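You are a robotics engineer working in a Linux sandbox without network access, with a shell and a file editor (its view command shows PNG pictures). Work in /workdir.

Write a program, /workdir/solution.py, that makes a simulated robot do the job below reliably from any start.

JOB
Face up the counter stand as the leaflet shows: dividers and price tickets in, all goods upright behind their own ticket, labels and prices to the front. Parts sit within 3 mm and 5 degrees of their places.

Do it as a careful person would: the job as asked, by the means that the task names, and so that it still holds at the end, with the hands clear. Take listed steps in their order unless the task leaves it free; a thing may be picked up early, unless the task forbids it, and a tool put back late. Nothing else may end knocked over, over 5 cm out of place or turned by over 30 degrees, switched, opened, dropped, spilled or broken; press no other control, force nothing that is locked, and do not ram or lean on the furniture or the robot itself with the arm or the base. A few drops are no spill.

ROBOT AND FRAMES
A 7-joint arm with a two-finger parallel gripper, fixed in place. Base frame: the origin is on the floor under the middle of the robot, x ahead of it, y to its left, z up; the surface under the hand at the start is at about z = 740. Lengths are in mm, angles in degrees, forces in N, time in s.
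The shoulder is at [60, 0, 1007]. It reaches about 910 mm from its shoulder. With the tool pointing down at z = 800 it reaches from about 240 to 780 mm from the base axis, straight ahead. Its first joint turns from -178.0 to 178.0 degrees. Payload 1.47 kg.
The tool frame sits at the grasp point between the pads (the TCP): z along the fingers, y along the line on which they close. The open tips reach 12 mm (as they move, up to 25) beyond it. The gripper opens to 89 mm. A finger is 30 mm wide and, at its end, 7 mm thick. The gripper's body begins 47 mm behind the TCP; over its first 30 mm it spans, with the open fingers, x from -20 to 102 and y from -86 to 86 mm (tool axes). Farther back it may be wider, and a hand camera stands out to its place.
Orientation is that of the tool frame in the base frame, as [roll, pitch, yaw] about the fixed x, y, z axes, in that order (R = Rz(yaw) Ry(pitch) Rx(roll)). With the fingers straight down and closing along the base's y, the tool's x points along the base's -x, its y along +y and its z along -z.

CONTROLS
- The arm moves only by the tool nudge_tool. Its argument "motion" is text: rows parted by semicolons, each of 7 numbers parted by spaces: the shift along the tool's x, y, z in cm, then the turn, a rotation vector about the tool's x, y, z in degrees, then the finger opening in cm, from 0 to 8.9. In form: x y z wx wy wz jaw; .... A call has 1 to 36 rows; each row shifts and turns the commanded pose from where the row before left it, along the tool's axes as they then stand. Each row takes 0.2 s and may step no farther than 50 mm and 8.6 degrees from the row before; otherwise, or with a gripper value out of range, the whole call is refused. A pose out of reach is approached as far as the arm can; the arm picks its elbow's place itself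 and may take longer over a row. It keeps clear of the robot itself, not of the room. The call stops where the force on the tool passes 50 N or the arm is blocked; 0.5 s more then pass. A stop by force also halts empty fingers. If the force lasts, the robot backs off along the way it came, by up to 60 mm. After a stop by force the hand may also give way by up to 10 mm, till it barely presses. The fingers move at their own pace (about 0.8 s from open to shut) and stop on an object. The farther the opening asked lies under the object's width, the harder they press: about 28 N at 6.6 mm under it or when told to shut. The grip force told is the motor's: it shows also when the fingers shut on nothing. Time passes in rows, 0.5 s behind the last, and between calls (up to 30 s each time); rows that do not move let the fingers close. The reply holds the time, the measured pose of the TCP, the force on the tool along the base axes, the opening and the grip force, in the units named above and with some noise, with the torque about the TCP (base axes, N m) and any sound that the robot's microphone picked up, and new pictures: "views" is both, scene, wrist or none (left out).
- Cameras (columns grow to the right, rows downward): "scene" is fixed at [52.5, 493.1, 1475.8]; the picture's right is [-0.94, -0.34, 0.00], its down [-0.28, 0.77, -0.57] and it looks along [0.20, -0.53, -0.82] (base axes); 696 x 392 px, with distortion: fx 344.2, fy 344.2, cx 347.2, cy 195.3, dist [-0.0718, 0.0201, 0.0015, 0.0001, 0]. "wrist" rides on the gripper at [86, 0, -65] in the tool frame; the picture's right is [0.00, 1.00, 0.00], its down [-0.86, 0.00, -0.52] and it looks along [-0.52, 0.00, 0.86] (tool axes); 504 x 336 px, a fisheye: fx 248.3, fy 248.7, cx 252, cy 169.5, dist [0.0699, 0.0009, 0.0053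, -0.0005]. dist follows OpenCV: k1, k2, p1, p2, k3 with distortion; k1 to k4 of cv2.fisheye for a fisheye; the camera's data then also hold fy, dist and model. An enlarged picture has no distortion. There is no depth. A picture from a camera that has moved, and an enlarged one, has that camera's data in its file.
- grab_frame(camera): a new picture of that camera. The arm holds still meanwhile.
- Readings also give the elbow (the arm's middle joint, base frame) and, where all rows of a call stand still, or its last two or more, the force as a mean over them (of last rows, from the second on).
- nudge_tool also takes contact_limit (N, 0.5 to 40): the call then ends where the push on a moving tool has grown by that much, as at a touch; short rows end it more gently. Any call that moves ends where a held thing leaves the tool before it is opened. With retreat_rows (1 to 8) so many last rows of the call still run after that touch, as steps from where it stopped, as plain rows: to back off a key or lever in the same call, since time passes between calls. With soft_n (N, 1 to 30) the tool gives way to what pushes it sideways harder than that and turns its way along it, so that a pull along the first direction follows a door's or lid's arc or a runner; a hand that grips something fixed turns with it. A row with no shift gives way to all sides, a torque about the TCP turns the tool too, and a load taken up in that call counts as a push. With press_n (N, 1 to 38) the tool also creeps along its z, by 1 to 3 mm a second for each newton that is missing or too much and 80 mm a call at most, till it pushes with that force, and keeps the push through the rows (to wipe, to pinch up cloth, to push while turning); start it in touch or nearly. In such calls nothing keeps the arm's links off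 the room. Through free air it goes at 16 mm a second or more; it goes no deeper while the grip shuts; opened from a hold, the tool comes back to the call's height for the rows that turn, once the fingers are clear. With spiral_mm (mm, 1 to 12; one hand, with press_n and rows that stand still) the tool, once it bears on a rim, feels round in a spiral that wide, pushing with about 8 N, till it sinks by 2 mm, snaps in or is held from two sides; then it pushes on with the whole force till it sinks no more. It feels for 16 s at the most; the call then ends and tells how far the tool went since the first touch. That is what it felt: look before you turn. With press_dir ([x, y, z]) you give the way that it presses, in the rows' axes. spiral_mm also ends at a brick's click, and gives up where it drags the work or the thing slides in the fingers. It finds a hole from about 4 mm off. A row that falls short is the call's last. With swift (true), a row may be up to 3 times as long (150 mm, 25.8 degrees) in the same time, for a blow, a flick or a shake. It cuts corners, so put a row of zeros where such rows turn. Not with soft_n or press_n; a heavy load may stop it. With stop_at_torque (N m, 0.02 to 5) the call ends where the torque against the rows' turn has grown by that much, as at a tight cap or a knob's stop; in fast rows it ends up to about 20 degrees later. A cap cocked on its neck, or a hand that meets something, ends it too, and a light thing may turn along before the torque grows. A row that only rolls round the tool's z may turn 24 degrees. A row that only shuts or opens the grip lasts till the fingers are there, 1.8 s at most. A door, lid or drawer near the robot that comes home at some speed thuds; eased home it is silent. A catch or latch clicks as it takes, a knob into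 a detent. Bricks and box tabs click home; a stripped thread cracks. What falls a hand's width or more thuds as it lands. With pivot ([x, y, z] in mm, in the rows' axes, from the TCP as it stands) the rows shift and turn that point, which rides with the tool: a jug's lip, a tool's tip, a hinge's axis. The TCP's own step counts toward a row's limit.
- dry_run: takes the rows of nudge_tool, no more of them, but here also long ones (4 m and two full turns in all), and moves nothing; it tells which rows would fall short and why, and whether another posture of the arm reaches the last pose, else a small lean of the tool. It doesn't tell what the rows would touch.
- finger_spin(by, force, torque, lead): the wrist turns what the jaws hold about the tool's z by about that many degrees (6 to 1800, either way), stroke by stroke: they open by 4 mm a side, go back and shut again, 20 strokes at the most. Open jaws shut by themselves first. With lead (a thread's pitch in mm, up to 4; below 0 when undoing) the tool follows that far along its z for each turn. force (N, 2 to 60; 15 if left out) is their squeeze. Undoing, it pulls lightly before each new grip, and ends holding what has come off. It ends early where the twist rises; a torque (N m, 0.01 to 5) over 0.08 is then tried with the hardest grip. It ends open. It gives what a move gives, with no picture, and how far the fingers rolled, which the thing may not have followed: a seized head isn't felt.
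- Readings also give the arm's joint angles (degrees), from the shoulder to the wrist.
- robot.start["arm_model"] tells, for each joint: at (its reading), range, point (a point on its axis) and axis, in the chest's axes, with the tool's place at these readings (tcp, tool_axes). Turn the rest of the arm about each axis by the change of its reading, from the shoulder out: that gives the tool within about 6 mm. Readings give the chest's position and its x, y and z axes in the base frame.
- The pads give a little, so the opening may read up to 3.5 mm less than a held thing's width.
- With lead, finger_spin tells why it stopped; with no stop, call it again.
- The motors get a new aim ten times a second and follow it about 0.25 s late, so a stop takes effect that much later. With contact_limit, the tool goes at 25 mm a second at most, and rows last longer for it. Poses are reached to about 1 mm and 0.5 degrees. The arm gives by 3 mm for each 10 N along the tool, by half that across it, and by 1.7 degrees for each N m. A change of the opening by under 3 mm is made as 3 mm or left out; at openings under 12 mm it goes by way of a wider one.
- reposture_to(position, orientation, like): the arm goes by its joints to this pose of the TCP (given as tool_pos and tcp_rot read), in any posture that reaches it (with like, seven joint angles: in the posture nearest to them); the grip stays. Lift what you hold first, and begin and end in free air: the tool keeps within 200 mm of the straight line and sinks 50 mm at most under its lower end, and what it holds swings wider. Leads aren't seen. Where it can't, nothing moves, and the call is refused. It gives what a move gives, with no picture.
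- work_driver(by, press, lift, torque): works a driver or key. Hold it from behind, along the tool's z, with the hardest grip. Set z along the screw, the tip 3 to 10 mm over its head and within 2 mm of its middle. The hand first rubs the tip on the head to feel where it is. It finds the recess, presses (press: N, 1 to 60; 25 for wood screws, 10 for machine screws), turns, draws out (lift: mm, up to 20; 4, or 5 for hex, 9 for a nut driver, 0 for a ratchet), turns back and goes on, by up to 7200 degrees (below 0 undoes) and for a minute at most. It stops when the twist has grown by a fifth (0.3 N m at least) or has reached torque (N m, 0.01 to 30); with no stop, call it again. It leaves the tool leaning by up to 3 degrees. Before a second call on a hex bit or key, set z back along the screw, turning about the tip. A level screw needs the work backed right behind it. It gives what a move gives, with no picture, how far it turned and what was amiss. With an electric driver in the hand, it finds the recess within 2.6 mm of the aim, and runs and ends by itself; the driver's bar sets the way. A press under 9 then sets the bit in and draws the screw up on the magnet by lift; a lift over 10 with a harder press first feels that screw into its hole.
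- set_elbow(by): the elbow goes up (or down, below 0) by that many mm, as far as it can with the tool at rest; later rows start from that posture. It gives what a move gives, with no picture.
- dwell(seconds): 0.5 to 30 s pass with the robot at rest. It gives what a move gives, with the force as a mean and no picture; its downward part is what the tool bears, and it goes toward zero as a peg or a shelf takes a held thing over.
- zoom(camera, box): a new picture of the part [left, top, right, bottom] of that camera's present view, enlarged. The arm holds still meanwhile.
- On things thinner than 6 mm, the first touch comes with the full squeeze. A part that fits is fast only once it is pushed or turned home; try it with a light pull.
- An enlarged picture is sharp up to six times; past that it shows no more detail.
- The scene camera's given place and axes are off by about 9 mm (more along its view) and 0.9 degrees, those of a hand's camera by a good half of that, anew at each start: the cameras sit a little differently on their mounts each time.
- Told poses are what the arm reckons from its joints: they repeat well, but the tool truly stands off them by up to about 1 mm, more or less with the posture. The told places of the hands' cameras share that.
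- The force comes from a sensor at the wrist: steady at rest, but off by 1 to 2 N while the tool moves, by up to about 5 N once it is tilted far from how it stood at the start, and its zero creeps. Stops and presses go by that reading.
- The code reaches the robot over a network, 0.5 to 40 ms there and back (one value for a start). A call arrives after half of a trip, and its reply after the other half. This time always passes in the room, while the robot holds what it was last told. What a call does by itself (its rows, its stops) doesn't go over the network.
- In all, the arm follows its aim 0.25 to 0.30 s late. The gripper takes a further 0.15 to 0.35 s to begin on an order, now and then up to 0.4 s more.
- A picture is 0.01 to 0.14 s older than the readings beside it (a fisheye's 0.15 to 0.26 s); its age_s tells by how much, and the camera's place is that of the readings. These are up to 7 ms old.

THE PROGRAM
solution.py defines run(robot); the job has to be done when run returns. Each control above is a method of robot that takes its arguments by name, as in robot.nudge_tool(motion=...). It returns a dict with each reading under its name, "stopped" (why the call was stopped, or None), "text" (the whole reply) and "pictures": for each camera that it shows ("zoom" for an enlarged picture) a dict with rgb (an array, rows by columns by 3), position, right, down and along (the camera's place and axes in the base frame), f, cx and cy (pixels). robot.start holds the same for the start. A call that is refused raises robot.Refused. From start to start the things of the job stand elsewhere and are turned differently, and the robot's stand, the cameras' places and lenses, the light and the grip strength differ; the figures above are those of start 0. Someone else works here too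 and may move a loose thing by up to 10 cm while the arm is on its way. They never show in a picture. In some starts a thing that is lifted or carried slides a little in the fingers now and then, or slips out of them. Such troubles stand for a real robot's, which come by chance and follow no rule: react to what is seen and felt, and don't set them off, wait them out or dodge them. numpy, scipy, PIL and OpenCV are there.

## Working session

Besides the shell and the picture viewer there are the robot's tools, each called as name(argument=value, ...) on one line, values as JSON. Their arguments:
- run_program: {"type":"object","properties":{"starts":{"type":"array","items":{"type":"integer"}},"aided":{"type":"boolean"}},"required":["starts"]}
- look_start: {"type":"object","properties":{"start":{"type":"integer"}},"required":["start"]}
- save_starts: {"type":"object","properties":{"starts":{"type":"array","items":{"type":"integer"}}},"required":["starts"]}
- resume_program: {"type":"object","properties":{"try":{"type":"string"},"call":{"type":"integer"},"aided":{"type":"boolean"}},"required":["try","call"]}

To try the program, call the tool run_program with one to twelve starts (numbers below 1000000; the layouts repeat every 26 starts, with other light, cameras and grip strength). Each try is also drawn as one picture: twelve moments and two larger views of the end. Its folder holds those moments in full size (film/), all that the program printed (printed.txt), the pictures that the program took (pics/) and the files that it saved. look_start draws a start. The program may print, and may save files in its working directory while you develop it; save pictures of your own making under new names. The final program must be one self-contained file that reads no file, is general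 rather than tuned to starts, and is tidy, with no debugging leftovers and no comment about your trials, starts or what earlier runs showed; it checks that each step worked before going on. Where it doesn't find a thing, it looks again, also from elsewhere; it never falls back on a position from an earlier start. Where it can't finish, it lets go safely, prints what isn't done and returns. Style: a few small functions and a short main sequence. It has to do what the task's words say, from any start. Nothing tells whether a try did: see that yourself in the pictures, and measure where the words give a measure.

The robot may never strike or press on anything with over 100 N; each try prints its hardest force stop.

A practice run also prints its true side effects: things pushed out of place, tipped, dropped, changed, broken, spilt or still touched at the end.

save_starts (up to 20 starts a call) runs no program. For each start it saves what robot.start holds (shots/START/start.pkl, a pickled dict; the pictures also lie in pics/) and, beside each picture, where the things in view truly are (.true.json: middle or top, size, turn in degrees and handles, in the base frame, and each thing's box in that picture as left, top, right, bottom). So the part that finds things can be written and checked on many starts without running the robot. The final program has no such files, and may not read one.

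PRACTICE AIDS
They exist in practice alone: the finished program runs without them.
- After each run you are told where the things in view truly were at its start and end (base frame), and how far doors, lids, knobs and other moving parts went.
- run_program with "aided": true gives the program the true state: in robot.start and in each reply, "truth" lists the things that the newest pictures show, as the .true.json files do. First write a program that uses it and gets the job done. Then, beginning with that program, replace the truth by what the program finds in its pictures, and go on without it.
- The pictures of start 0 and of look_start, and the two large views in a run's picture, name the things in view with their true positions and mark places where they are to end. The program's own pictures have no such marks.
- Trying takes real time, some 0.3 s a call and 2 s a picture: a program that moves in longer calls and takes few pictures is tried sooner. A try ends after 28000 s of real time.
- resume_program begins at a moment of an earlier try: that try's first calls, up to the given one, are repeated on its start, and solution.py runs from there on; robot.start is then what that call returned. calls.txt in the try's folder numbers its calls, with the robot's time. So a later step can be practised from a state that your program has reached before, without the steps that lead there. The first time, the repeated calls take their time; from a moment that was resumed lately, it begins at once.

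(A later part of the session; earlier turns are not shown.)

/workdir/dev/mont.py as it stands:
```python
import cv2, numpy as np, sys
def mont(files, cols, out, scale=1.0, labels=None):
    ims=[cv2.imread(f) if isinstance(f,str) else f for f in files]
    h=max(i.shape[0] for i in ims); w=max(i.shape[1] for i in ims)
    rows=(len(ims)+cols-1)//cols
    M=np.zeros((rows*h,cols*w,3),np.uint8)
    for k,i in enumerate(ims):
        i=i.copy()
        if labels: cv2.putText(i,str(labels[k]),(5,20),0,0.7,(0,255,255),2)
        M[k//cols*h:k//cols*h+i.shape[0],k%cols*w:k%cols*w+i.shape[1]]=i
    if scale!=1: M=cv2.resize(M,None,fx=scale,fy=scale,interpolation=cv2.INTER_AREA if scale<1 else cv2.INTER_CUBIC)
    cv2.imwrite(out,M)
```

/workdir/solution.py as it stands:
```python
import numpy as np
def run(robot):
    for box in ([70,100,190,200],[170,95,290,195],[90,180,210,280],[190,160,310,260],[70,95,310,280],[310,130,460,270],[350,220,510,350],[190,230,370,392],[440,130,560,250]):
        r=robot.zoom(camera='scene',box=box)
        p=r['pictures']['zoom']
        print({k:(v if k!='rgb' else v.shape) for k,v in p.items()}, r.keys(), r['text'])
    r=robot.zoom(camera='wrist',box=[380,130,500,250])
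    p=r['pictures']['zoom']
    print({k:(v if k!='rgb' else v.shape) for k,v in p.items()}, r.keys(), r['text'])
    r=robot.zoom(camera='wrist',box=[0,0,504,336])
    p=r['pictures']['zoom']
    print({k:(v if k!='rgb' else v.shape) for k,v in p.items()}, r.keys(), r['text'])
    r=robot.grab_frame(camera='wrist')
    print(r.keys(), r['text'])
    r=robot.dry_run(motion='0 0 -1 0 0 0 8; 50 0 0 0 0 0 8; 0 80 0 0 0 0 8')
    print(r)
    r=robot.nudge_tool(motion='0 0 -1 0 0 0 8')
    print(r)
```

View /workdir/dev/a.png

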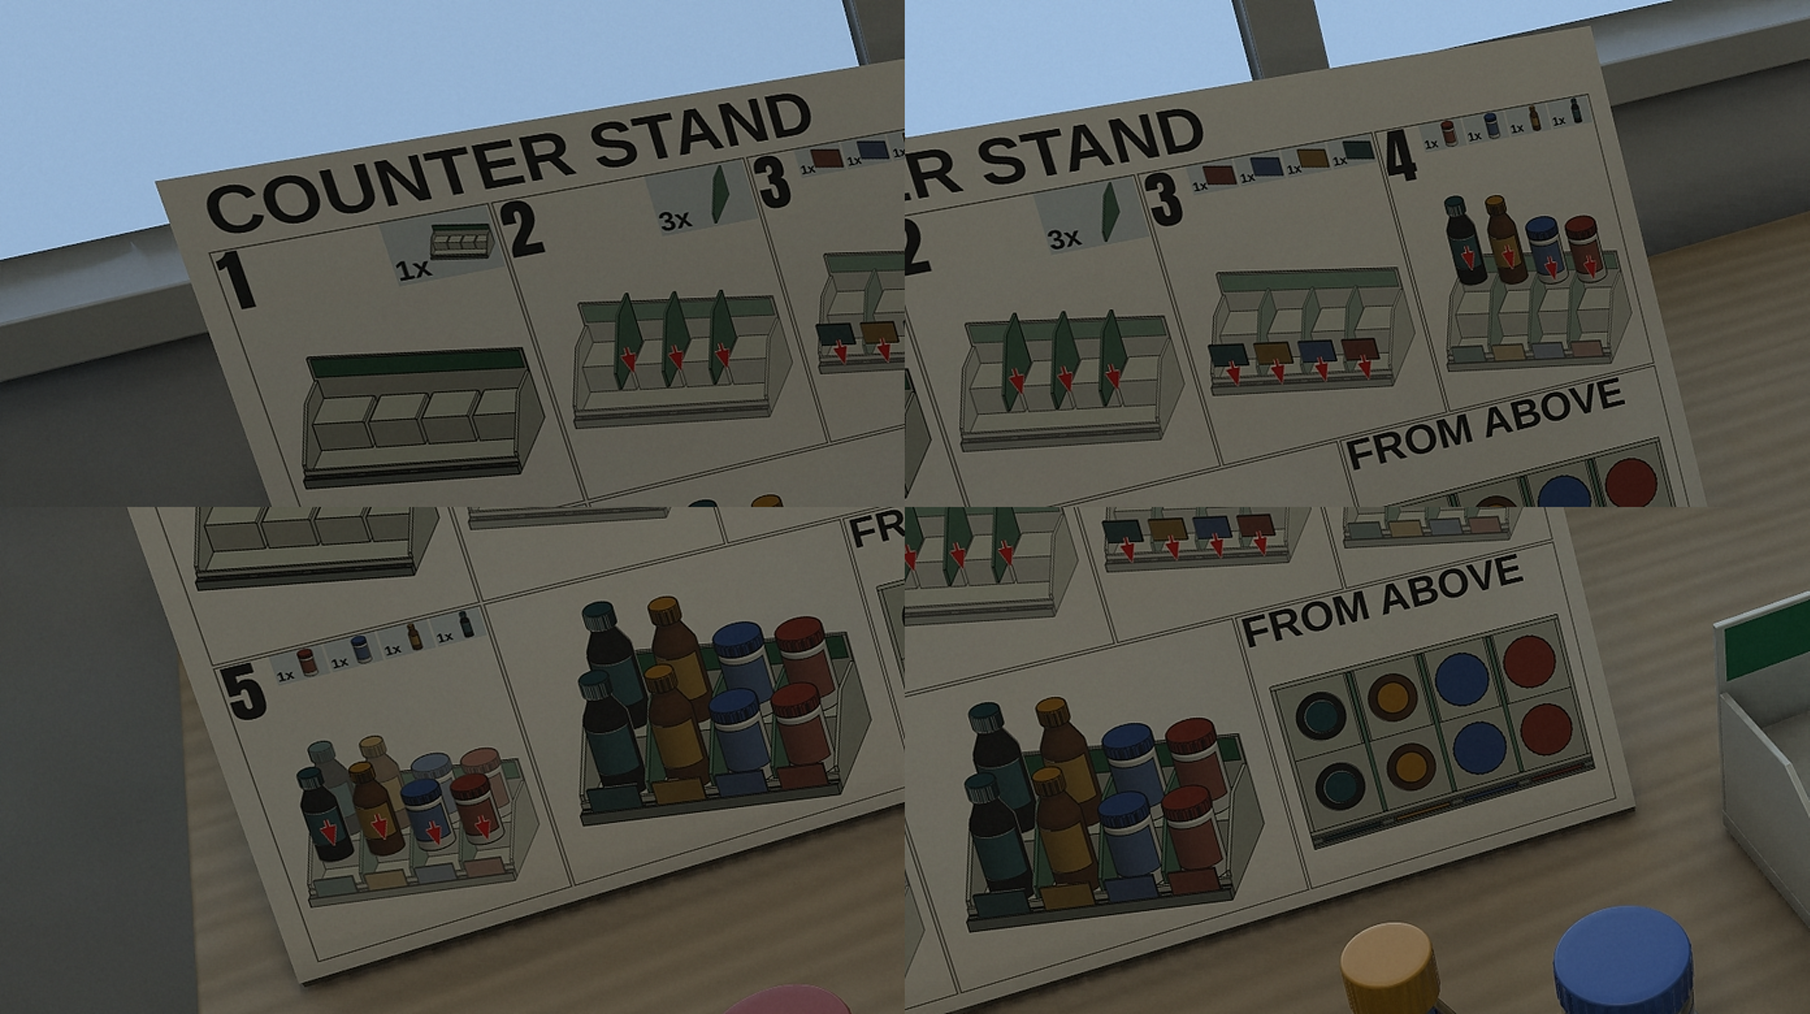

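View /workdir/dev/b.png

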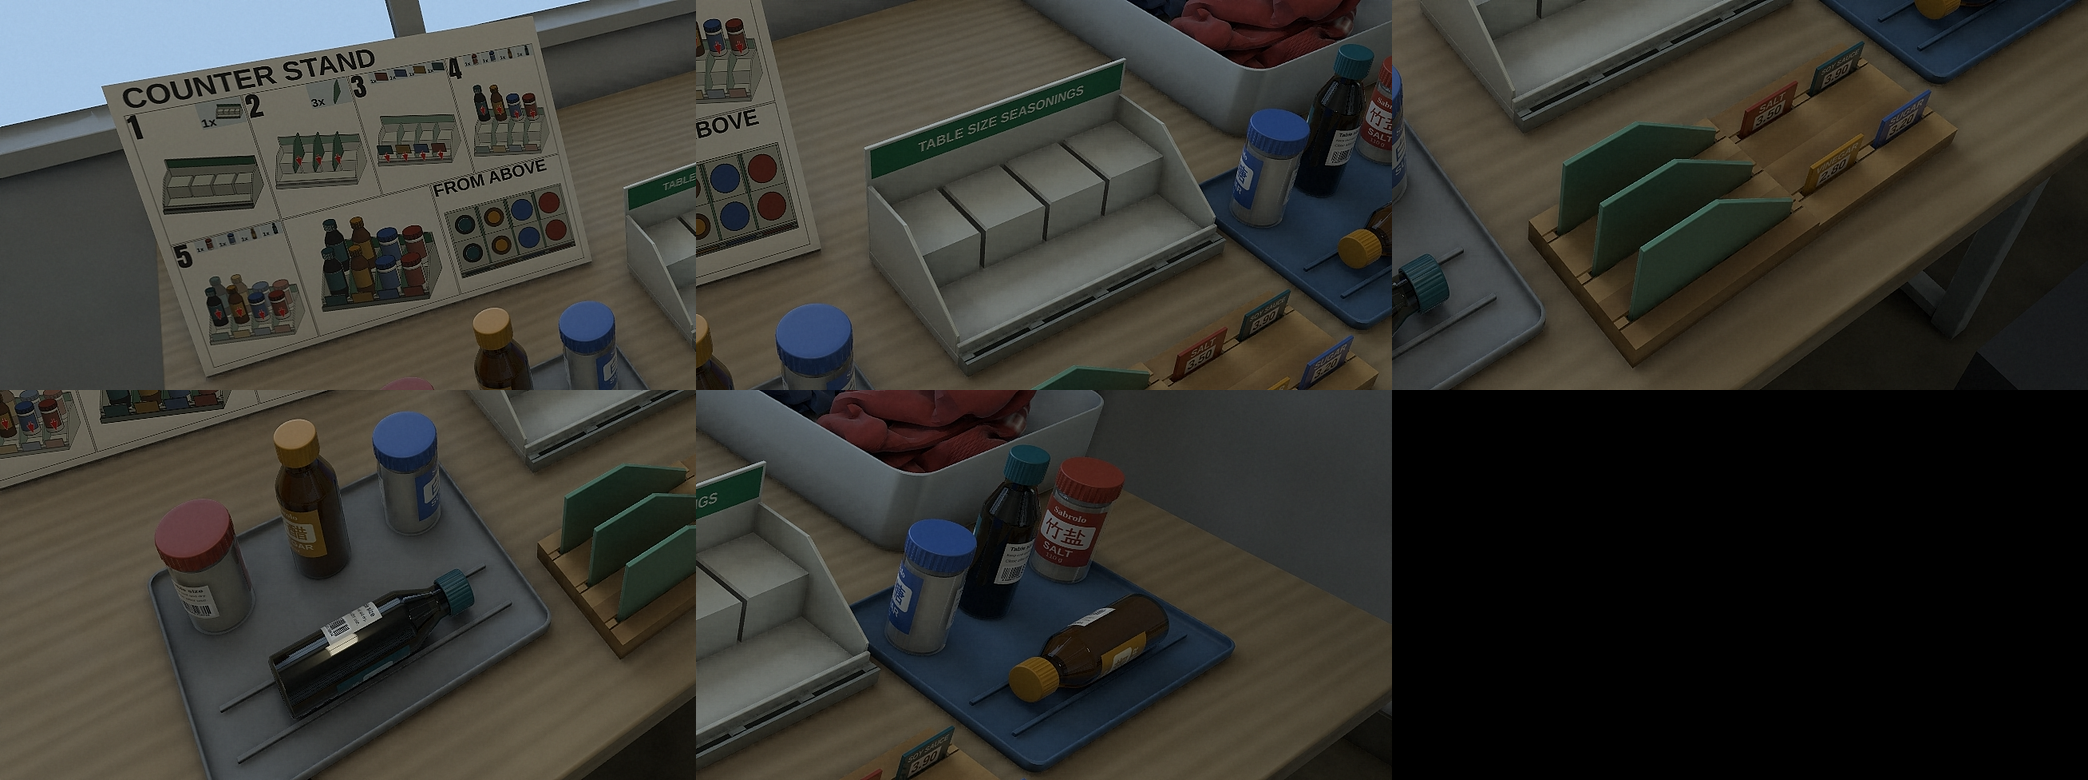

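```bash
cd /workdir; cat > dev/base.py <<'E'
import numpy as np, cv2, pickle, time, os
from scipy.spatial.transform import Rotation as Rot
def pose(R,p):
    T=np.eye(4); T[:3,:3]=R; T[:3,3]=p; return T
def unit(v):
    v=np.asarray(v,float); return v/np.linalg.norm(v)
def rot(axis,deg): return Rot.from_rotvec(unit(axis)*np.radians(deg)).as_matrix()
def tool_pose(r): return pose(Rot.from_euler('xyz',r['tcp_rot'],degrees=True).as_matrix(),r['tool_pos'])
CAM=pose(np.array([[0,1,0],[-0.8564,0,-0.5165],[-0.5165,0,0.8564]]).T,[86,0,-65])
class Kin:
    def __init__(s,start):
        m=start['arm_model']; c=np.array(start['chest position']); A=np.array(start['chest axes'])
        s.q0=np.radians(m['at']); s.lim=np.radians(m['range'])
        s.p=np.array(m['point'])@A+c; s.a=np.array([unit(a) for a in np.array(m['axis'])@A])
        s.T0=tool_pose(start)
    def fk(s,q,full=False):
        T=np.eye(4); P=[];A=[]
        for i in range(7):
            P.append(T[:3,:3]@s.p[i]+T[:3,3]); A.append(T[:3,:3]@s.a[i])
            R=cv2.Rodrigues(s.a[i]*(q[i]-s.q0[i]))[0]
            T=T@pose(R,s.p[i]-R@s.p[i])
        T=T@s.T0
        return (T,np.array(P),np.array(A)) if full else T
    def ik(s,G,q=None):
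        az=np.arctan2(G[1,3],G[0,3]-60)
        q=np.array([az,0,0,1.6,0,1.4,0.]) if q is None else q.copy()
        for it in range(100):
            T,P,A=s.fk(q,True)
            e=np.r_[(G[:3,3]-T[:3,3])/300,cv2.Rodrigues(G[:3,:3]@T[:3,:3].T)[0].ravel()]
            J=np.r_[np.cross(A,T[:3,3]-P).T/300,A.T]
            Ji=J.T@np.linalg.inv(J@J.T+1e-3*np.eye(6))
            z=np.zeros(7); z[2]=-0.3*q[2]
            d=Ji@e+(np.eye(7)-Ji@J)@z
            q=q+d*min(1,0.4/max(abs(d).max(),1e-9))
            q[6]=(q[6]+np.pi)%(2*np.pi)-np.pi
            q[:6]=np.clip(q[:6],s.lim[:6,0],s.lim[:6,1])
            if it>15 and np.linalg.norm(e)<1e-3: return q
        return None
class Arm:
    def __init__(s,robot):
        s.robot=robot; s.r=robot.start; s.kin=Kin(robot.start); s.jaw=s.r['finger_gap']; s.log=[]
    @property
    def T(s): return tool_pose(s.r)
    def rows(s,goals,step=45,turn=8):
        T=s.T; out=[]
        for G in goals:
            rv=Rot.from_matrix(T[:3,:3].T@G[:3,:3]).as_rotvec(); d=G[:3,3]-T[:3,3]
            n=int(max(1,np.ceil(np.linalg.norm(d)/step),np.ceil(np.degrees(np.linalg.norm(rv))/turn)))
            for k in range(n):
                R=T[:3,:3]@Rot.from_rotvec(rv*k/n).as_matrix()
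                out.append(np.r_[R.T@d/n/10,np.degrees(rv)/n,min(8.9,s.jaw/10)])
            T=G
        return out
    def send(s,rows,**kw):
        for i in range(0,len(rows),36):
            s.r=s.robot.nudge_tool(motion='; '.join(' '.join(f'{v:.4f}' for v in r) for r in rows[i:i+36]),**kw)
            if s.r['stopped']: print('stopped',s.r['stopped']); break
        return s.r
    def line(s,*goals,step=45,turn=8,**kw):
        s.send(s.rows(goals,step,turn),**kw); return s.err(goals[-1])
    def err(s,G):
        return np.round(s.T[:3,3]-G[:3,3],2),round(np.degrees(np.linalg.norm(Rot.from_matrix(G[:3,:3].T@s.T[:3,:3]).as_rotvec())),2)
    def grip(s,mm):
        s.jaw=mm; return s.send([[0,0,0,0,0,0,min(8.9,mm/10)]])
    def jump(s,G):
        q=s.kin.ik(G)
        if q is None: print('no ik'); return None
        try:
            s.r=s.robot.reposture_to(position=[float(v) for v in G[:3,3]],orientation=[float(v) for v in Rot.from_matrix(G[:3,:3]).as_euler('xyz',degrees=True)],like=[float(v) for v in np.degrees(q)])
        except s.robot.Refused as e:
            print('refused',e); return None
        return s.err(G),np.round(np.degrees(q)),s.r['joint angles'],s.r['clock'],s.r['stopped']
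    def snap(s,tag,box=None,cam='wrist'):
        r=s.robot.grab_frame(camera=cam) if box is None else s.robot.zoom(camera=cam,box=[int(v) for v in box])
        p=dict(list(r['pictures'].values())[0]); p['tool']=s.T; p['tag']=tag; p['truth']=r.get('truth'); p['gap']=s.r['finger_gap']; p['cam']=cam
        s.log.append(p); return p
    def save(s,name='log.pkl'): pickle.dump(s.log,open(name,'wb'))
def look_pose(eye,target,down):
    """tool pose for camera at eye looking at target; picture's down is roughly `down`"""
    z=unit(np.subtract(target,eye)); x=unit(np.cross(down,z)); y=np.cross(z,x)
    return pose(np.c_[x,y,z],eye)@np.linalg.inv(CAM)
def tool_down(p,camdir,tilt=0):
    x=np.array([np.cos(np.radians(camdir)),np.sin(np.radians(camdir)),0]); z=np.array([0,0,-1.]); y=np.cross(z,x)
    return pose(np.c_[x,y,z]@rot([0,1,0],-tilt),p)
def cbox(half,cu=252,cv=169.5,asp=1): return [cu-half*asp,cv-half,cu+half*asp,cv+half]
E
cat > dev/x1.py <<'E'
def run(robot):
    print(os.getcwd(), os.path.exists('/workdir/dev/base.py'))
    a=Arm(robot); t0=time.time()
    tr=robot.start['truth']; tr=tr['things'] if isinstance(tr,dict) else tr
    st=[t for t in tr if t['name']=='counter stand'][0]
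    S=pose(rot([0,0,1],st['yaw']),[*st['centre'][:2],740])
    W=lambda p:(S@np.r_[p,1])[:3]
    back=S[:3,1]
    for tag,eye,tg,dn in [('top',[0,0,400],[0,0,0],back),('front',[0,-230,330],[0,0,30],back),('left',[-200,-60,350],[0,0,30],S[:3,0]),('right',[200,-60,350],[0,0,30],-S[:3,0]),('top2',[0,-20,400],[0,0,0],-back),
         ('rail',[-70,-75,250],[-70,-75,0],back),('rail2',[70,-75,250],[70,-75,0],back)]:
        G=look_pose(W(eye),W(tg),dn)
        print(tag,a.jump(G),time.time()-t0)
        a.snap(tag); a.snap(tag,cbox(110)); a.snap(tag,cbox(45))
        if tag in('top','front'):
            for du in(-65,65):
                a.snap(tag,cbox(65,252+du))
    a.save()
E
cat dev/base.py dev/x1.py > solution.py
```

```text
(no output)
```

run_program(starts=[4], aided=true)

```text
start 4: the program ran to its end; ended at 22 s after 31 calls; force stops 0; side effects: none; picture: runs/006_start4/film.png
truly, at the start (base frame, mm): counter stand middle [531.0, 214.0, 802.0], turned -91.0 degrees; lane divider middle [288.0, 320.0, 787.0], turned 1.0 degrees; lane divider middle [324.0, 321.0, 787.0], turned 1.0 degrees; lane divider middle [360.0, 322.0, 787.0], turned 1.0 degrees; soy sauce price ticket middle [358.0, 130.0, 764.0], turned -89.0 degrees; small soy sauce bottle middle [370.0, 550.0, 767.0], turned 0.0 degrees; small soy sauce bottle middle [470.0, -75.0, 819.0], turned 80.0 degrees; vinegar price ticket middle [297.0, 202.0, 764.0], turned -89.0 degrees; small vinegar bottle middle [470.0, 555.0, 819.0], turned -165.0 degrees; small vinegar bottle middle [370.0, -70.0, 767.0], turned -180.0 degrees; sugar price ticket middle [299.0, 128.0, 764.0], turned -89.0 degrees; small sugar jar middle [470.0, 471.0, 795.0], turned -30.0 degrees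; small sugar jar middle [470.0, 9.0, 795.0], turned 130.0 degrees; salt price ticket middle [357.0, 204.0, 764.0], turned -89.0 degrees; small salt jar middle [470.0, 639.0, 795.0], turned 40.0 degrees; small salt jar middle [469.0, -177.0, 795.0], turned -166.0 degrees
truly, at the end (base frame, mm): counter stand middle [531.0, 214.0, 802.0], turned -91.0 degrees; lane divider middle [288.0, 320.0, 787.0], turned 1.0 degrees; lane divider middle [324.0, 321.0, 787.0], turned 1.0 degrees; lane divider middle [360.0, 322.0, 787.0], turned 1.0 degrees; soy sauce price ticket middle [358.0, 130.0, 764.0], turned -89.0 degrees; small soy sauce bottle middle [370.0, 550.0, 767.0], turned 0.0 degrees; small soy sauce bottle middle [470.0, -75.0, 819.0], turned 80.0 degrees; vinegar price ticket middle [297.0, 202.0, 764.0], turned -89.0 degrees; small vinegar bottle middle [470.0, 555.0, 819.0], turned -165.0 degrees; small vinegar bottle middle [370.0, -70.0, 767.0], turned -180.0 degrees; sugar price ticket middle [299.0, 128.0, 764.0], turned -89.0 degrees; small sugar jar middle [470.0, 471.0, 795.0], turned -30.0 degrees; small sugar jar middle [470.0, 9.0, 795.0], turned 130.0 degrees; salt price ticket middle [357.0, 204.0, 764.0], turned -89.0 degrees; small salt jar middle [470.0, 639.0, 795.0], turned 40.0 degrees; small salt jar middle [469.0, -177.0, 795.0], turned -166.0 degrees
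/workdir/runs/006_start4 True
no ik
top None 0.017689228057861328
front ((array([ 0.2 ,  0.5 , -0.17]), np.float64(0.25)), array([  36.,  -20.,   -1.,  130.,   -5.,   64., -142.]), [39.0, -19.5, -3.6, 129.9, -5.4, 64.5, -141.6], 6.5, None) 10.636977195739746
left ((array([0.36, 0.3 , 0.19]), np.float64(0.12)), array([ 40.,   5.,   0., 103.,  -8.,  64., -45.]), [35.0, 5.2, 5.9, 103.1, -9.0, 64.3, -44.8], 9.2, None) 17.767501831054688
right ((array([ 0.03,  0.12, -0.51]), np.float64(0.13)), array([ 13., -17.,   1., 127.,  -2.,  59., 106.]), [13.6, -16.7, 1.0, 127.2, -2.4, 59.1, 106.5], 13.0, None) 23.87281346321106
top2 ((array([-0.59,  0.34,  0.24]), np.float64(0.22)), array([ 31., -21.,   2., 137., -29.,  38.,  53.]), [28.8, -21.0, 4.1, 137.2, -28.2, 38.0, 52.4], 14.8, None) 29.20452332496643
rail ((array([ 0.2 , -0.1 , -0.43]), np.float64(0.22)), array([  26.,   37.,    0.,   77.,   14.,   94., -155.]), [23.8, 37.4, 3.7, 77.2, 11.9, 93.1, -153.9], 19.6, None) 34.8026282787323
rail2 ((array([-0.05,  0.98, -0.33]), np.float64(0.22)), array([  14.,   27.,    0.,   93.,    8.,   90., -167.]), [13.7, 26.7, 0.8, 93.5, 7.6, 89.7, -166.5], 21.5, None) 38.66767644882202
```

```bash
cd /workdir/dev; cat >> mont.py <<'E'
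import pickle
def load(run): 
    import glob
    return pickle.load(open(glob.glob(f'/workdir/runs/{run:03d}_*/log.pkl')[0],'rb'))
def bgr(p,gain=None):
    im=p['rgb'][...,::-1].astype(np.float32)
    g=gain or 235/np.percentile(im,99)
    return np.clip(im*g,0,255).astype(np.uint8)
E
python3 -c "
from mont import *
L=load(6)
print([(i,p['tag'],round(p['f'])) for i,p in enumerate(L)])
idx=[5,6,8,9,11,14,17,18,20,21,23,24]
mont([bgr(L[i]) for i in idx],4,'a.png',labels=idx)
"
```

```text
[(0, 'top', 248), (1, 'top', 509), (2, 'top', 1366), (3, 'top', 875), (4, 'top', 875), (5, 'front', 248), (6, 'front', 509), (7, 'front', 1366), (8, 'front', 875), (9, 'front', 875), (10, 'left', 248), (11, 'left', 509), (12, 'left', 1366), (13, 'right', 248), (14, 'right', 509), (15, 'right', 1366), (16, 'top2', 248), (17, 'top2', 509), (18, 'top2', 1366), (19, 'rail', 248), (20, 'rail', 509), (21, 'rail', 1366), (22, 'rail2', 248), (23, 'rail2', 509), (24, 'rail2', 1366)]
```

View /workdir/dev/a.png

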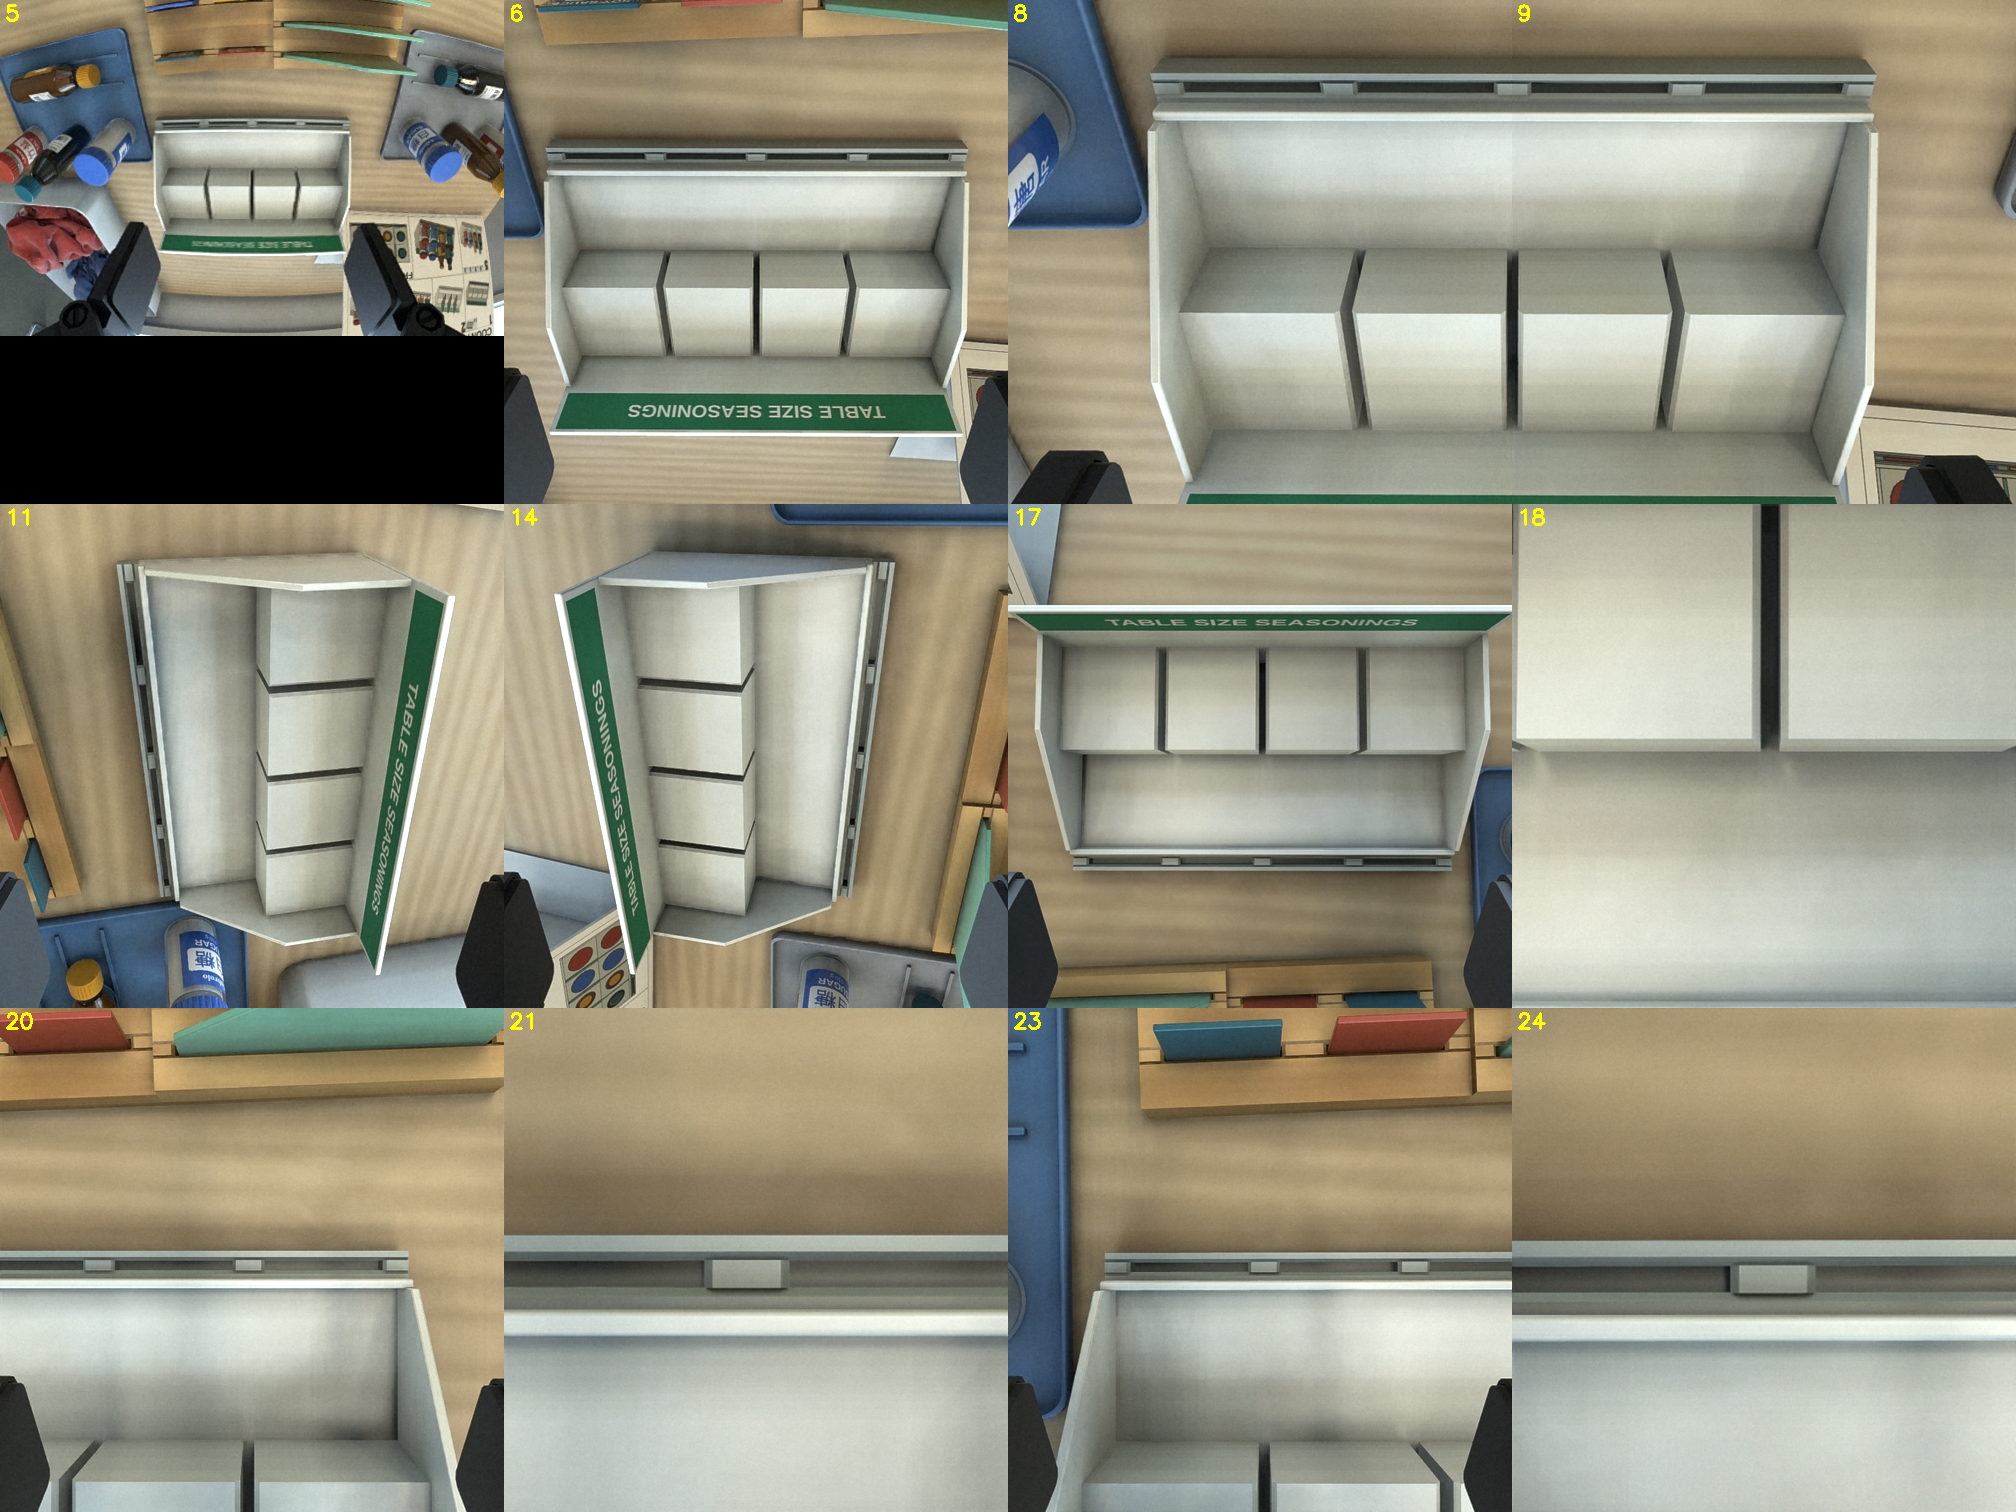

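View /workdir/runs/006_start4/film.png

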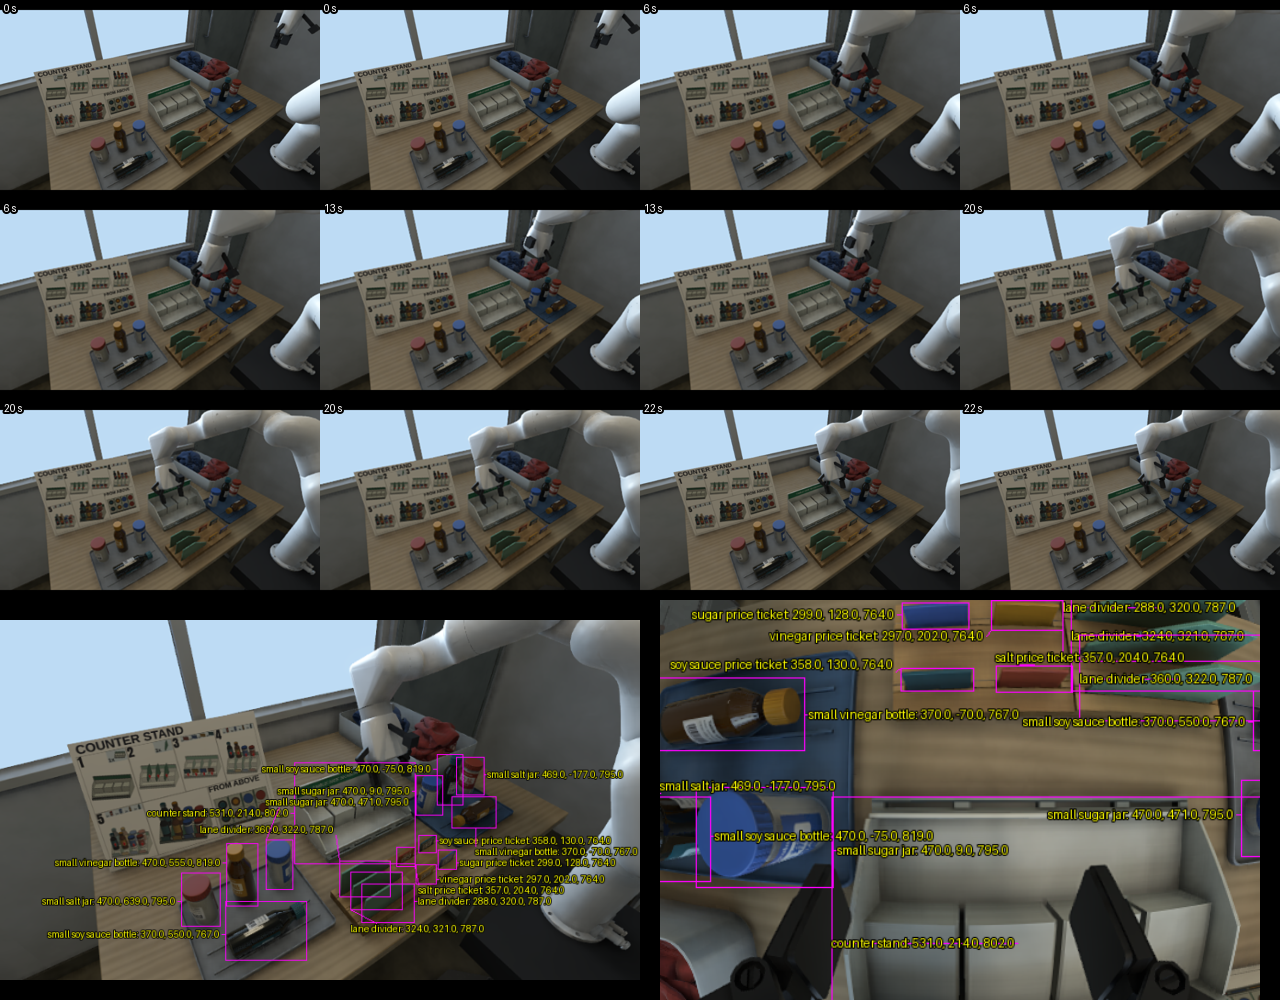

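```bash
cd /workdir; cat >> dev/base.py <<'E'
def truths(r):
    tr=r['truth']; return tr['things'] if isinstance(tr,dict) else tr
def pbox(p,P,half):
    """box in the raw picture p round the 3D point P"""
    c=np.array([p['right'],p['down'],p['along']])@(np.asarray(P,float)-p['position'])
    K=np.array([[p['f'],0,p['cx']],[0,p['fy'],p['cy']],[0,0,1.]])
    if p['model']=='fisheye': uv=cv2.fisheye.projectPoints(c.reshape(1,1,3),np.zeros(3),np.zeros(3),K,np.array(p['dist'],float))[0].ravel()
    else: uv=cv2.projectPoints(c.reshape(1,1,3),np.zeros(3),np.zeros(3),K,np.array(p['dist'],float))[0].ravel()
    h,w=p['rgb'].shape[:2]
    return [max(0,uv[0]-half),max(0,uv[1]-half),min(w,uv[0]+half),min(h,uv[1]+half)]
E
cat > dev/x2.py <<'E'
def run(robot):
    a=Arm(robot); t0=time.time()
    tr=truths(robot.start)
    st=[t for t in tr if t['name']=='counter stand'][0]
    S=pose(rot([0,0,1],st['yaw']),[*st['centre'][:2],740])
    W=lambda p:(S@np.r_[p,1])[:3]
    back=S[:3,1]; Z=np.array([0,0,1.])
    sc=robot.start['pictures']['scene']
    # gripper from the scene camera
    for yaw in (150,60):
        G=tool_down([380,420,1020],yaw)
        print(a.jump(G))
        for gap in (89,55,33,12,0):
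            a.grip(gap); print(gap,a.r['finger_gap'],a.r['clock'])
            if yaw==150 or gap in(89,12):
                a.snap(f'grip{yaw}_{gap}',pbox(sc,[380,420,1085],95),'scene')
            if yaw==150: a.snap(f'w{gap}'); a.snap(f'w{gap}',[252-110,115,252+110,335])
        a.grip(89)
    views=[('railend',W([-260,-85,210]),W([-140,-72,12]),-Z,(20,60)),
      ('railend2',W([-60,-200,230]),W([-135,-72,12]),-Z,(20,60)),
      ('railend3',W([230,-120,260]),W([135,-72,12]),-Z,(20,60)),
      ('railtop',W([-102,-75,230]),W([-102,-75,12]),back,(20,60)),
      ('leaf',[540,400,1120],[680,400,800],Z,(45,100)),
      ('div',[250,320,1080],[330,320,780],Z,(80,)),
      ('div2',[480,320,1020],[330,320,780],-Z,(80,)),
      ('div3',[330,150,1020],[330,320,780],Z,(45,80)),
      ('tick',[230,165,980],[330,165,760],Z,(45,100)),
      ('tick2',[330,60,980],[330,165,760],Z,(45,100)),
      ]
    for tag,eye,tg,dn,hs in views:
        for s in (1,-1):
            G=look_pose(eye,tg,s*np.array(dn))
            if G[2,3]>880 and a.kin.ik(G) is not None and G[2,2]<-0.3: break
        else: print(tag,'none'); continue
        print(tag,a.jump(G),time.time()-t0)
        a.snap(tag)
        for h in hs: a.snap(tag,cbox(h))
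    a.save()
E
cat dev/base.py dev/x2.py > solution.py
```

```text
(no output)
```

run_program(starts=[4], aided=true)

```text
start 4: the program ran to its end; ended at 59 s after 65 calls; force stops 0; side effects: none; picture: runs/007_start4/film.png
truly, at the start (base frame, mm): counter stand middle [531.0, 214.0, 802.0], turned -91.0 degrees; lane divider middle [288.0, 320.0, 787.0], turned 1.0 degrees; lane divider middle [324.0, 321.0, 787.0], turned 1.0 degrees; lane divider middle [360.0, 322.0, 787.0], turned 1.0 degrees; soy sauce price ticket middle [358.0, 130.0, 764.0], turned -89.0 degrees; small soy sauce bottle middle [370.0, 550.0, 767.0], turned 0.0 degrees; small soy sauce bottle middle [470.0, -75.0, 819.0], turned 80.0 degrees; vinegar price ticket middle [297.0, 202.0, 764.0], turned -89.0 degrees; small vinegar bottle middle [470.0, 555.0, 819.0], turned -165.0 degrees; small vinegar bottle middle [370.0, -70.0, 767.0], turned -180.0 degrees; sugar price ticket middle [299.0, 128.0, 764.0], turned -89.0 degrees; small sugar jar middle [470.0, 471.0, 795.0], turned -30.0 degrees; small sugar jar middle [470.0, 9.0, 795.0], turned 130.0 degrees; salt price ticket middle [357.0, 204.0, 764.0], turned -89.0 degrees; small salt jar middle [470.0, 639.0, 795.0], turned 40.0 degrees; small salt jar middle [469.0, -177.0, 795.0], turned -166.0 degrees
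truly, at the end (base frame, mm): counter stand middle [496.0, 262.0, 802.0], turned -89.0 degrees; lane divider middle [288.0, 320.0, 787.0], turned 1.0 degrees; lane divider middle [324.0, 321.0, 787.0], turned 1.0 degrees; lane divider middle [360.0, 322.0, 787.0], turned 1.0 degrees; soy sauce price ticket middle [358.0, 130.0, 764.0], turned -89.0 degrees; small soy sauce bottle middle [370.0, 550.0, 767.0], turned 0.0 degrees; small soy sauce bottle middle [471.0, -74.0, 819.0], turned 78.0 degrees; vinegar price ticket middle [297.0, 202.0, 764.0], turned -89.0 degrees; small vinegar bottle middle [470.0, 555.0, 819.0], turned -165.0 degrees; small vinegar bottle middle [370.0, -70.0, 767.0], turned -180.0 degrees; sugar price ticket middle [299.0, 128.0, 764.0], turned -89.0 degrees; small sugar jar middle [470.0, 471.0, 795.0], turned -30.0 degrees; small sugar jar middle [492.0, 11.0, 795.0], turned 126.0 degrees; salt price ticket middle [357.0, 204.0, 764.0], turned -89.0 degrees; small salt jar middle [470.0, 639.0, 795.0], turned 40.0 degrees; slotted block middle [326.0, 246.0, 750.0], turned -89.0 degrees
((array([0. , 0.4, 0. ]), np.float64(0.22)), array([ 53.,  10.,   0.,  96.,  -0.,  74., -97.]), [48.5, 9.8, 4.7, 96.2, -1.0, 74.0, -96.4], 5.5, None)
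89 88.8 6.2
55 54.9 7.4
33 32.8 8.8
12 12.0 10.0
0 0.0 11.2
((array([ 0.5, -0.1,  0.4]), np.float64(0.28)), array([53., 10., -0., 96., -0., 74., -7.]), [52.2, 10.0, 0.5, 95.9, -0.2, 74.4, -7.1], 15.5, None)
89 88.8 16.2
55 54.9 17.6
33 32.8 18.7
12 11.6 19.8
0 0.0 21.0
railend ((array([ 0.15, -0.4 , -0.72]), np.float64(0.42)), array([ 44.,  21.,   0., 103.,  -0.,  56., -51.]), [42.5, 21.6, 2.0, 102.6, -1.0, 56.4, -50.2], 24.3, None) 32.296080112457275
railend2 ((array([ 0.39, -0.34, -0.02]), np.float64(0.26)), array([  43.,    3.,   -0.,  124.,   -1.,   50., -166.]), [37.0, 2.7, 5.8, 124.4, -1.1, 49.9, -165.8], 27.4, None) 37.25184106826782
railend3 ((array([-0.44, -0.37,  0.36]), np.float64(0.31)), array([ -19.,  -12.,  -12.,  154.,   62.,   62., -136.]), [-18.8, -12.3, -12.3, 154.4, 62.4, 62.4, -136.2], 29.4, None) 41.448312282562256
railtop none
leaf ((array([0.  , 0.3 , 0.04]), np.float64(0.25)), array([ 47.,  11.,   1., 112., -72.,  40., 101.]), [45.3, 10.6, 3.3, 111.8, -72.4, 40.2, 100.1], 34.8, None) 49.152082443237305
div ((array([-0.  ,  0.4 ,  0.46]), np.float64(0.17)), array([  46.,   -4.,   -1.,  116.,   11.,   80., -138.]), [36.0, -3.5, 8.8, 115.3, 12.1, 80.2, -138.7], 40.3, None) 55.6338472366333
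div2 ((array([-0.09, -0.2 , -0.08]), np.float64(0.21)), array([ 44.,  -0.,   0., 119.,   1.,  62.,  43.]), [30.9, -0.2, 12.5, 118.9, 1.0, 62.1, 43.1], 44.6, None) 60.772247076034546
div3 ((array([-0.2 ,  0.36,  0.09]), np.float64(0.22)), array([ 38., -23.,   1., 141.,   4.,  59., 127.]), [40.0, -22.8, -0.1, 140.9, 3.8, 59.1, 128.2], 47.1, None) 65.89269971847534
tick ((array([-0.09,  0.  ,  0.42]), np.float64(0.31)), array([  34.,  -25.,   -3.,  151.,    3.,   60., -150.]), [35.5, -25.2, -3.9, 150.6, 1.9, 60.3, -148.9], 53.3, None) 72.63938426971436
tick2 ((array([0.4 , 0.04, 0.05]), np.float64(0.1)), array([ 28., -27.,   3., 152.,  -4.,  57., 123.]), [26.3, -26.6, 3.9, 152.0, -3.7, 57.4, 121.9], 59.3, None) 79.42596888542175
```

```bash
cd /workdir/dev; python3 -c "
from mont import *
L=load(7)
print([(i,p['tag'],round(p['f'])) for i,p in enumerate(L)])
for p in L:
    if p['truth']:
        tr=p['truth']['things'] if isinstance(p['truth'],dict) else p['truth']
        print(p['tag'],np.round(p['tool'][:3,3]),[(t['centre'],t['yaw']) for t in tr if 'stand' in t['name'] or 'sugar jar' in t['name']])
idx=[i for i,p in enumerate(L) if p['tag'].startswith('grip')]
mont([bgr(L[i]) for i in idx],3,'a.png',labels=[L[i]['tag'] for i in idx])
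" | cut -c1-220 | uniq
```

```text
[(0, 'grip150_89', 680), (1, 'w89', 248), (2, 'w89', 472), (3, 'grip150_55', 680), (4, 'w55', 248), (5, 'w55', 472), (6, 'grip150_33', 680), (7, 'w33', 248), (8, 'w33', 472), (9, 'grip150_12', 680), (10, 'w12', 248), (11
grip150_89 [ 380.  420. 1020.] [([531.0, 214.0, 802.0], -91.0), ([470.0, 471.0, 795.0], -30.0), ([470.0, 9.0, 795.0], 130.0)]
w89 [ 380.  420. 1020.] [([531.0, 214.0, 802.0], -91.0), ([470.0, 471.0, 795.0], -30.0), ([470.0, 9.0, 795.0], 130.0)]
grip150_55 [ 380.  420. 1020.] [([531.0, 214.0, 802.0], -91.0), ([470.0, 471.0, 795.0], -30.0), ([470.0, 9.0, 795.0], 130.0)]
w55 [ 380.  420. 1020.] [([531.0, 214.0, 802.0], -91.0), ([470.0, 471.0, 795.0], -30.0), ([470.0, 9.0, 795.0], 130.0)]
grip150_33 [ 380.  420. 1020.] [([531.0, 214.0, 802.0], -91.0), ([470.0, 471.0, 795.0], -30.0), ([470.0, 9.0, 795.0], 130.0)]
w33 [ 380.  420. 1020.] [([531.0, 214.0, 802.0], -91.0), ([470.0, 471.0, 795.0], -30.0), ([470.0, 9.0, 795.0], 130.0)]
grip150_12 [ 380.  420. 1020.] [([531.0, 214.0, 802.0], -91.0), ([470.0, 471.0, 795.0], -30.0), ([470.0, 9.0, 795.0], 130.0)]
w12 [ 380.  420. 1020.] [([531.0, 214.0, 802.0], -91.0), ([470.0, 471.0, 795.0], -30.0), ([470.0, 9.0, 795.0], 130.0)]
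grip150_0 [ 380.  420. 1020.] [([531.0, 214.0, 802.0], -91.0), ([470.0, 471.0, 795.0], -30.0), ([470.0, 9.0, 795.0], 130.0)]
w0 [ 380.  420. 1020.] [([531.0, 214.0, 802.0], -91.0), ([470.0, 471.0, 795.0], -30.0), ([470.0, 9.0, 795.0], 130.0)]
grip60_89 [ 380.  420. 1020.] [([531.0, 214.0, 802.0], -91.0), ([470.0, 471.0, 795.0], -30.0), ([470.0, 9.0, 795.0], 130.0)]
grip60_12 [ 380.  420. 1020.] [([531.0, 214.0, 802.0], -91.0), ([470.0, 471.0, 795.0], -30.0), ([470.0, 9.0, 795.0], 130.0)]
railend [458. 389. 885.] [([505.0, 249.0, 803.0], -89.0), ([470.0, 471.0, 795.0], -30.0), ([470.0, 9.0, 795.0], 130.0)]
railend [458. 389. 885.] [([505.0, 250.0, 803.0], -89.0), ([470.0, 471.0, 795.0], -30.0), ([470.0, 9.0, 795.0], 130.0)]
railend2 [410. 321. 910.] [([496.0, 262.0, 802.0], -89.0), ([470.0, 471.0, 795.0], -30.0), ([470.0, 9.0, 795.0], 130.0)]
railend3 [408. -12. 893.] [([496.0, 262.0, 802.0], -89.0), ([470.0, 471.0, 795.0], -30.0), ([470.0, 9.0, 795.0], 130.0)]
leaf [ 543.  400. 1012.] [([496.0, 262.0, 802.0], -89.0), ([470.0, 471.0, 795.0], -30.0), ([492.0, 11.0, 795.0], 126.0)]
div [314. 320. 994.] [([496.0, 262.0, 802.0], -89.0), ([470.0, 471.0, 795.0], -30.0), ([492.0, 11.0, 795.0], 126.0)]
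div2 [393. 320. 956.] [([496.0, 262.0, 802.0], -89.0), ([470.0, 471.0, 795.0], -30.0), ([492.0, 11.0, 795.0], 126.0)]
div3 [330. 241. 962.] [([496.0, 262.0, 802.0], -89.0), ([470.0, 471.0, 795.0], -30.0), ([492.0, 11.0, 795.0], 126.0)]
tick [308. 165. 906.] [([496.0, 262.0, 802.0], -89.0), ([470.0, 471.0, 795.0], -30.0), ([492.0, 11.0, 795.0], 126.0)]
tick2 [330. 139. 907.] [([496.0, 262.0, 802.0], -89.0), ([470.0, 471.0, 795.0], -30.0), ([492.0, 11.0, 795.0], 126.0)]
```

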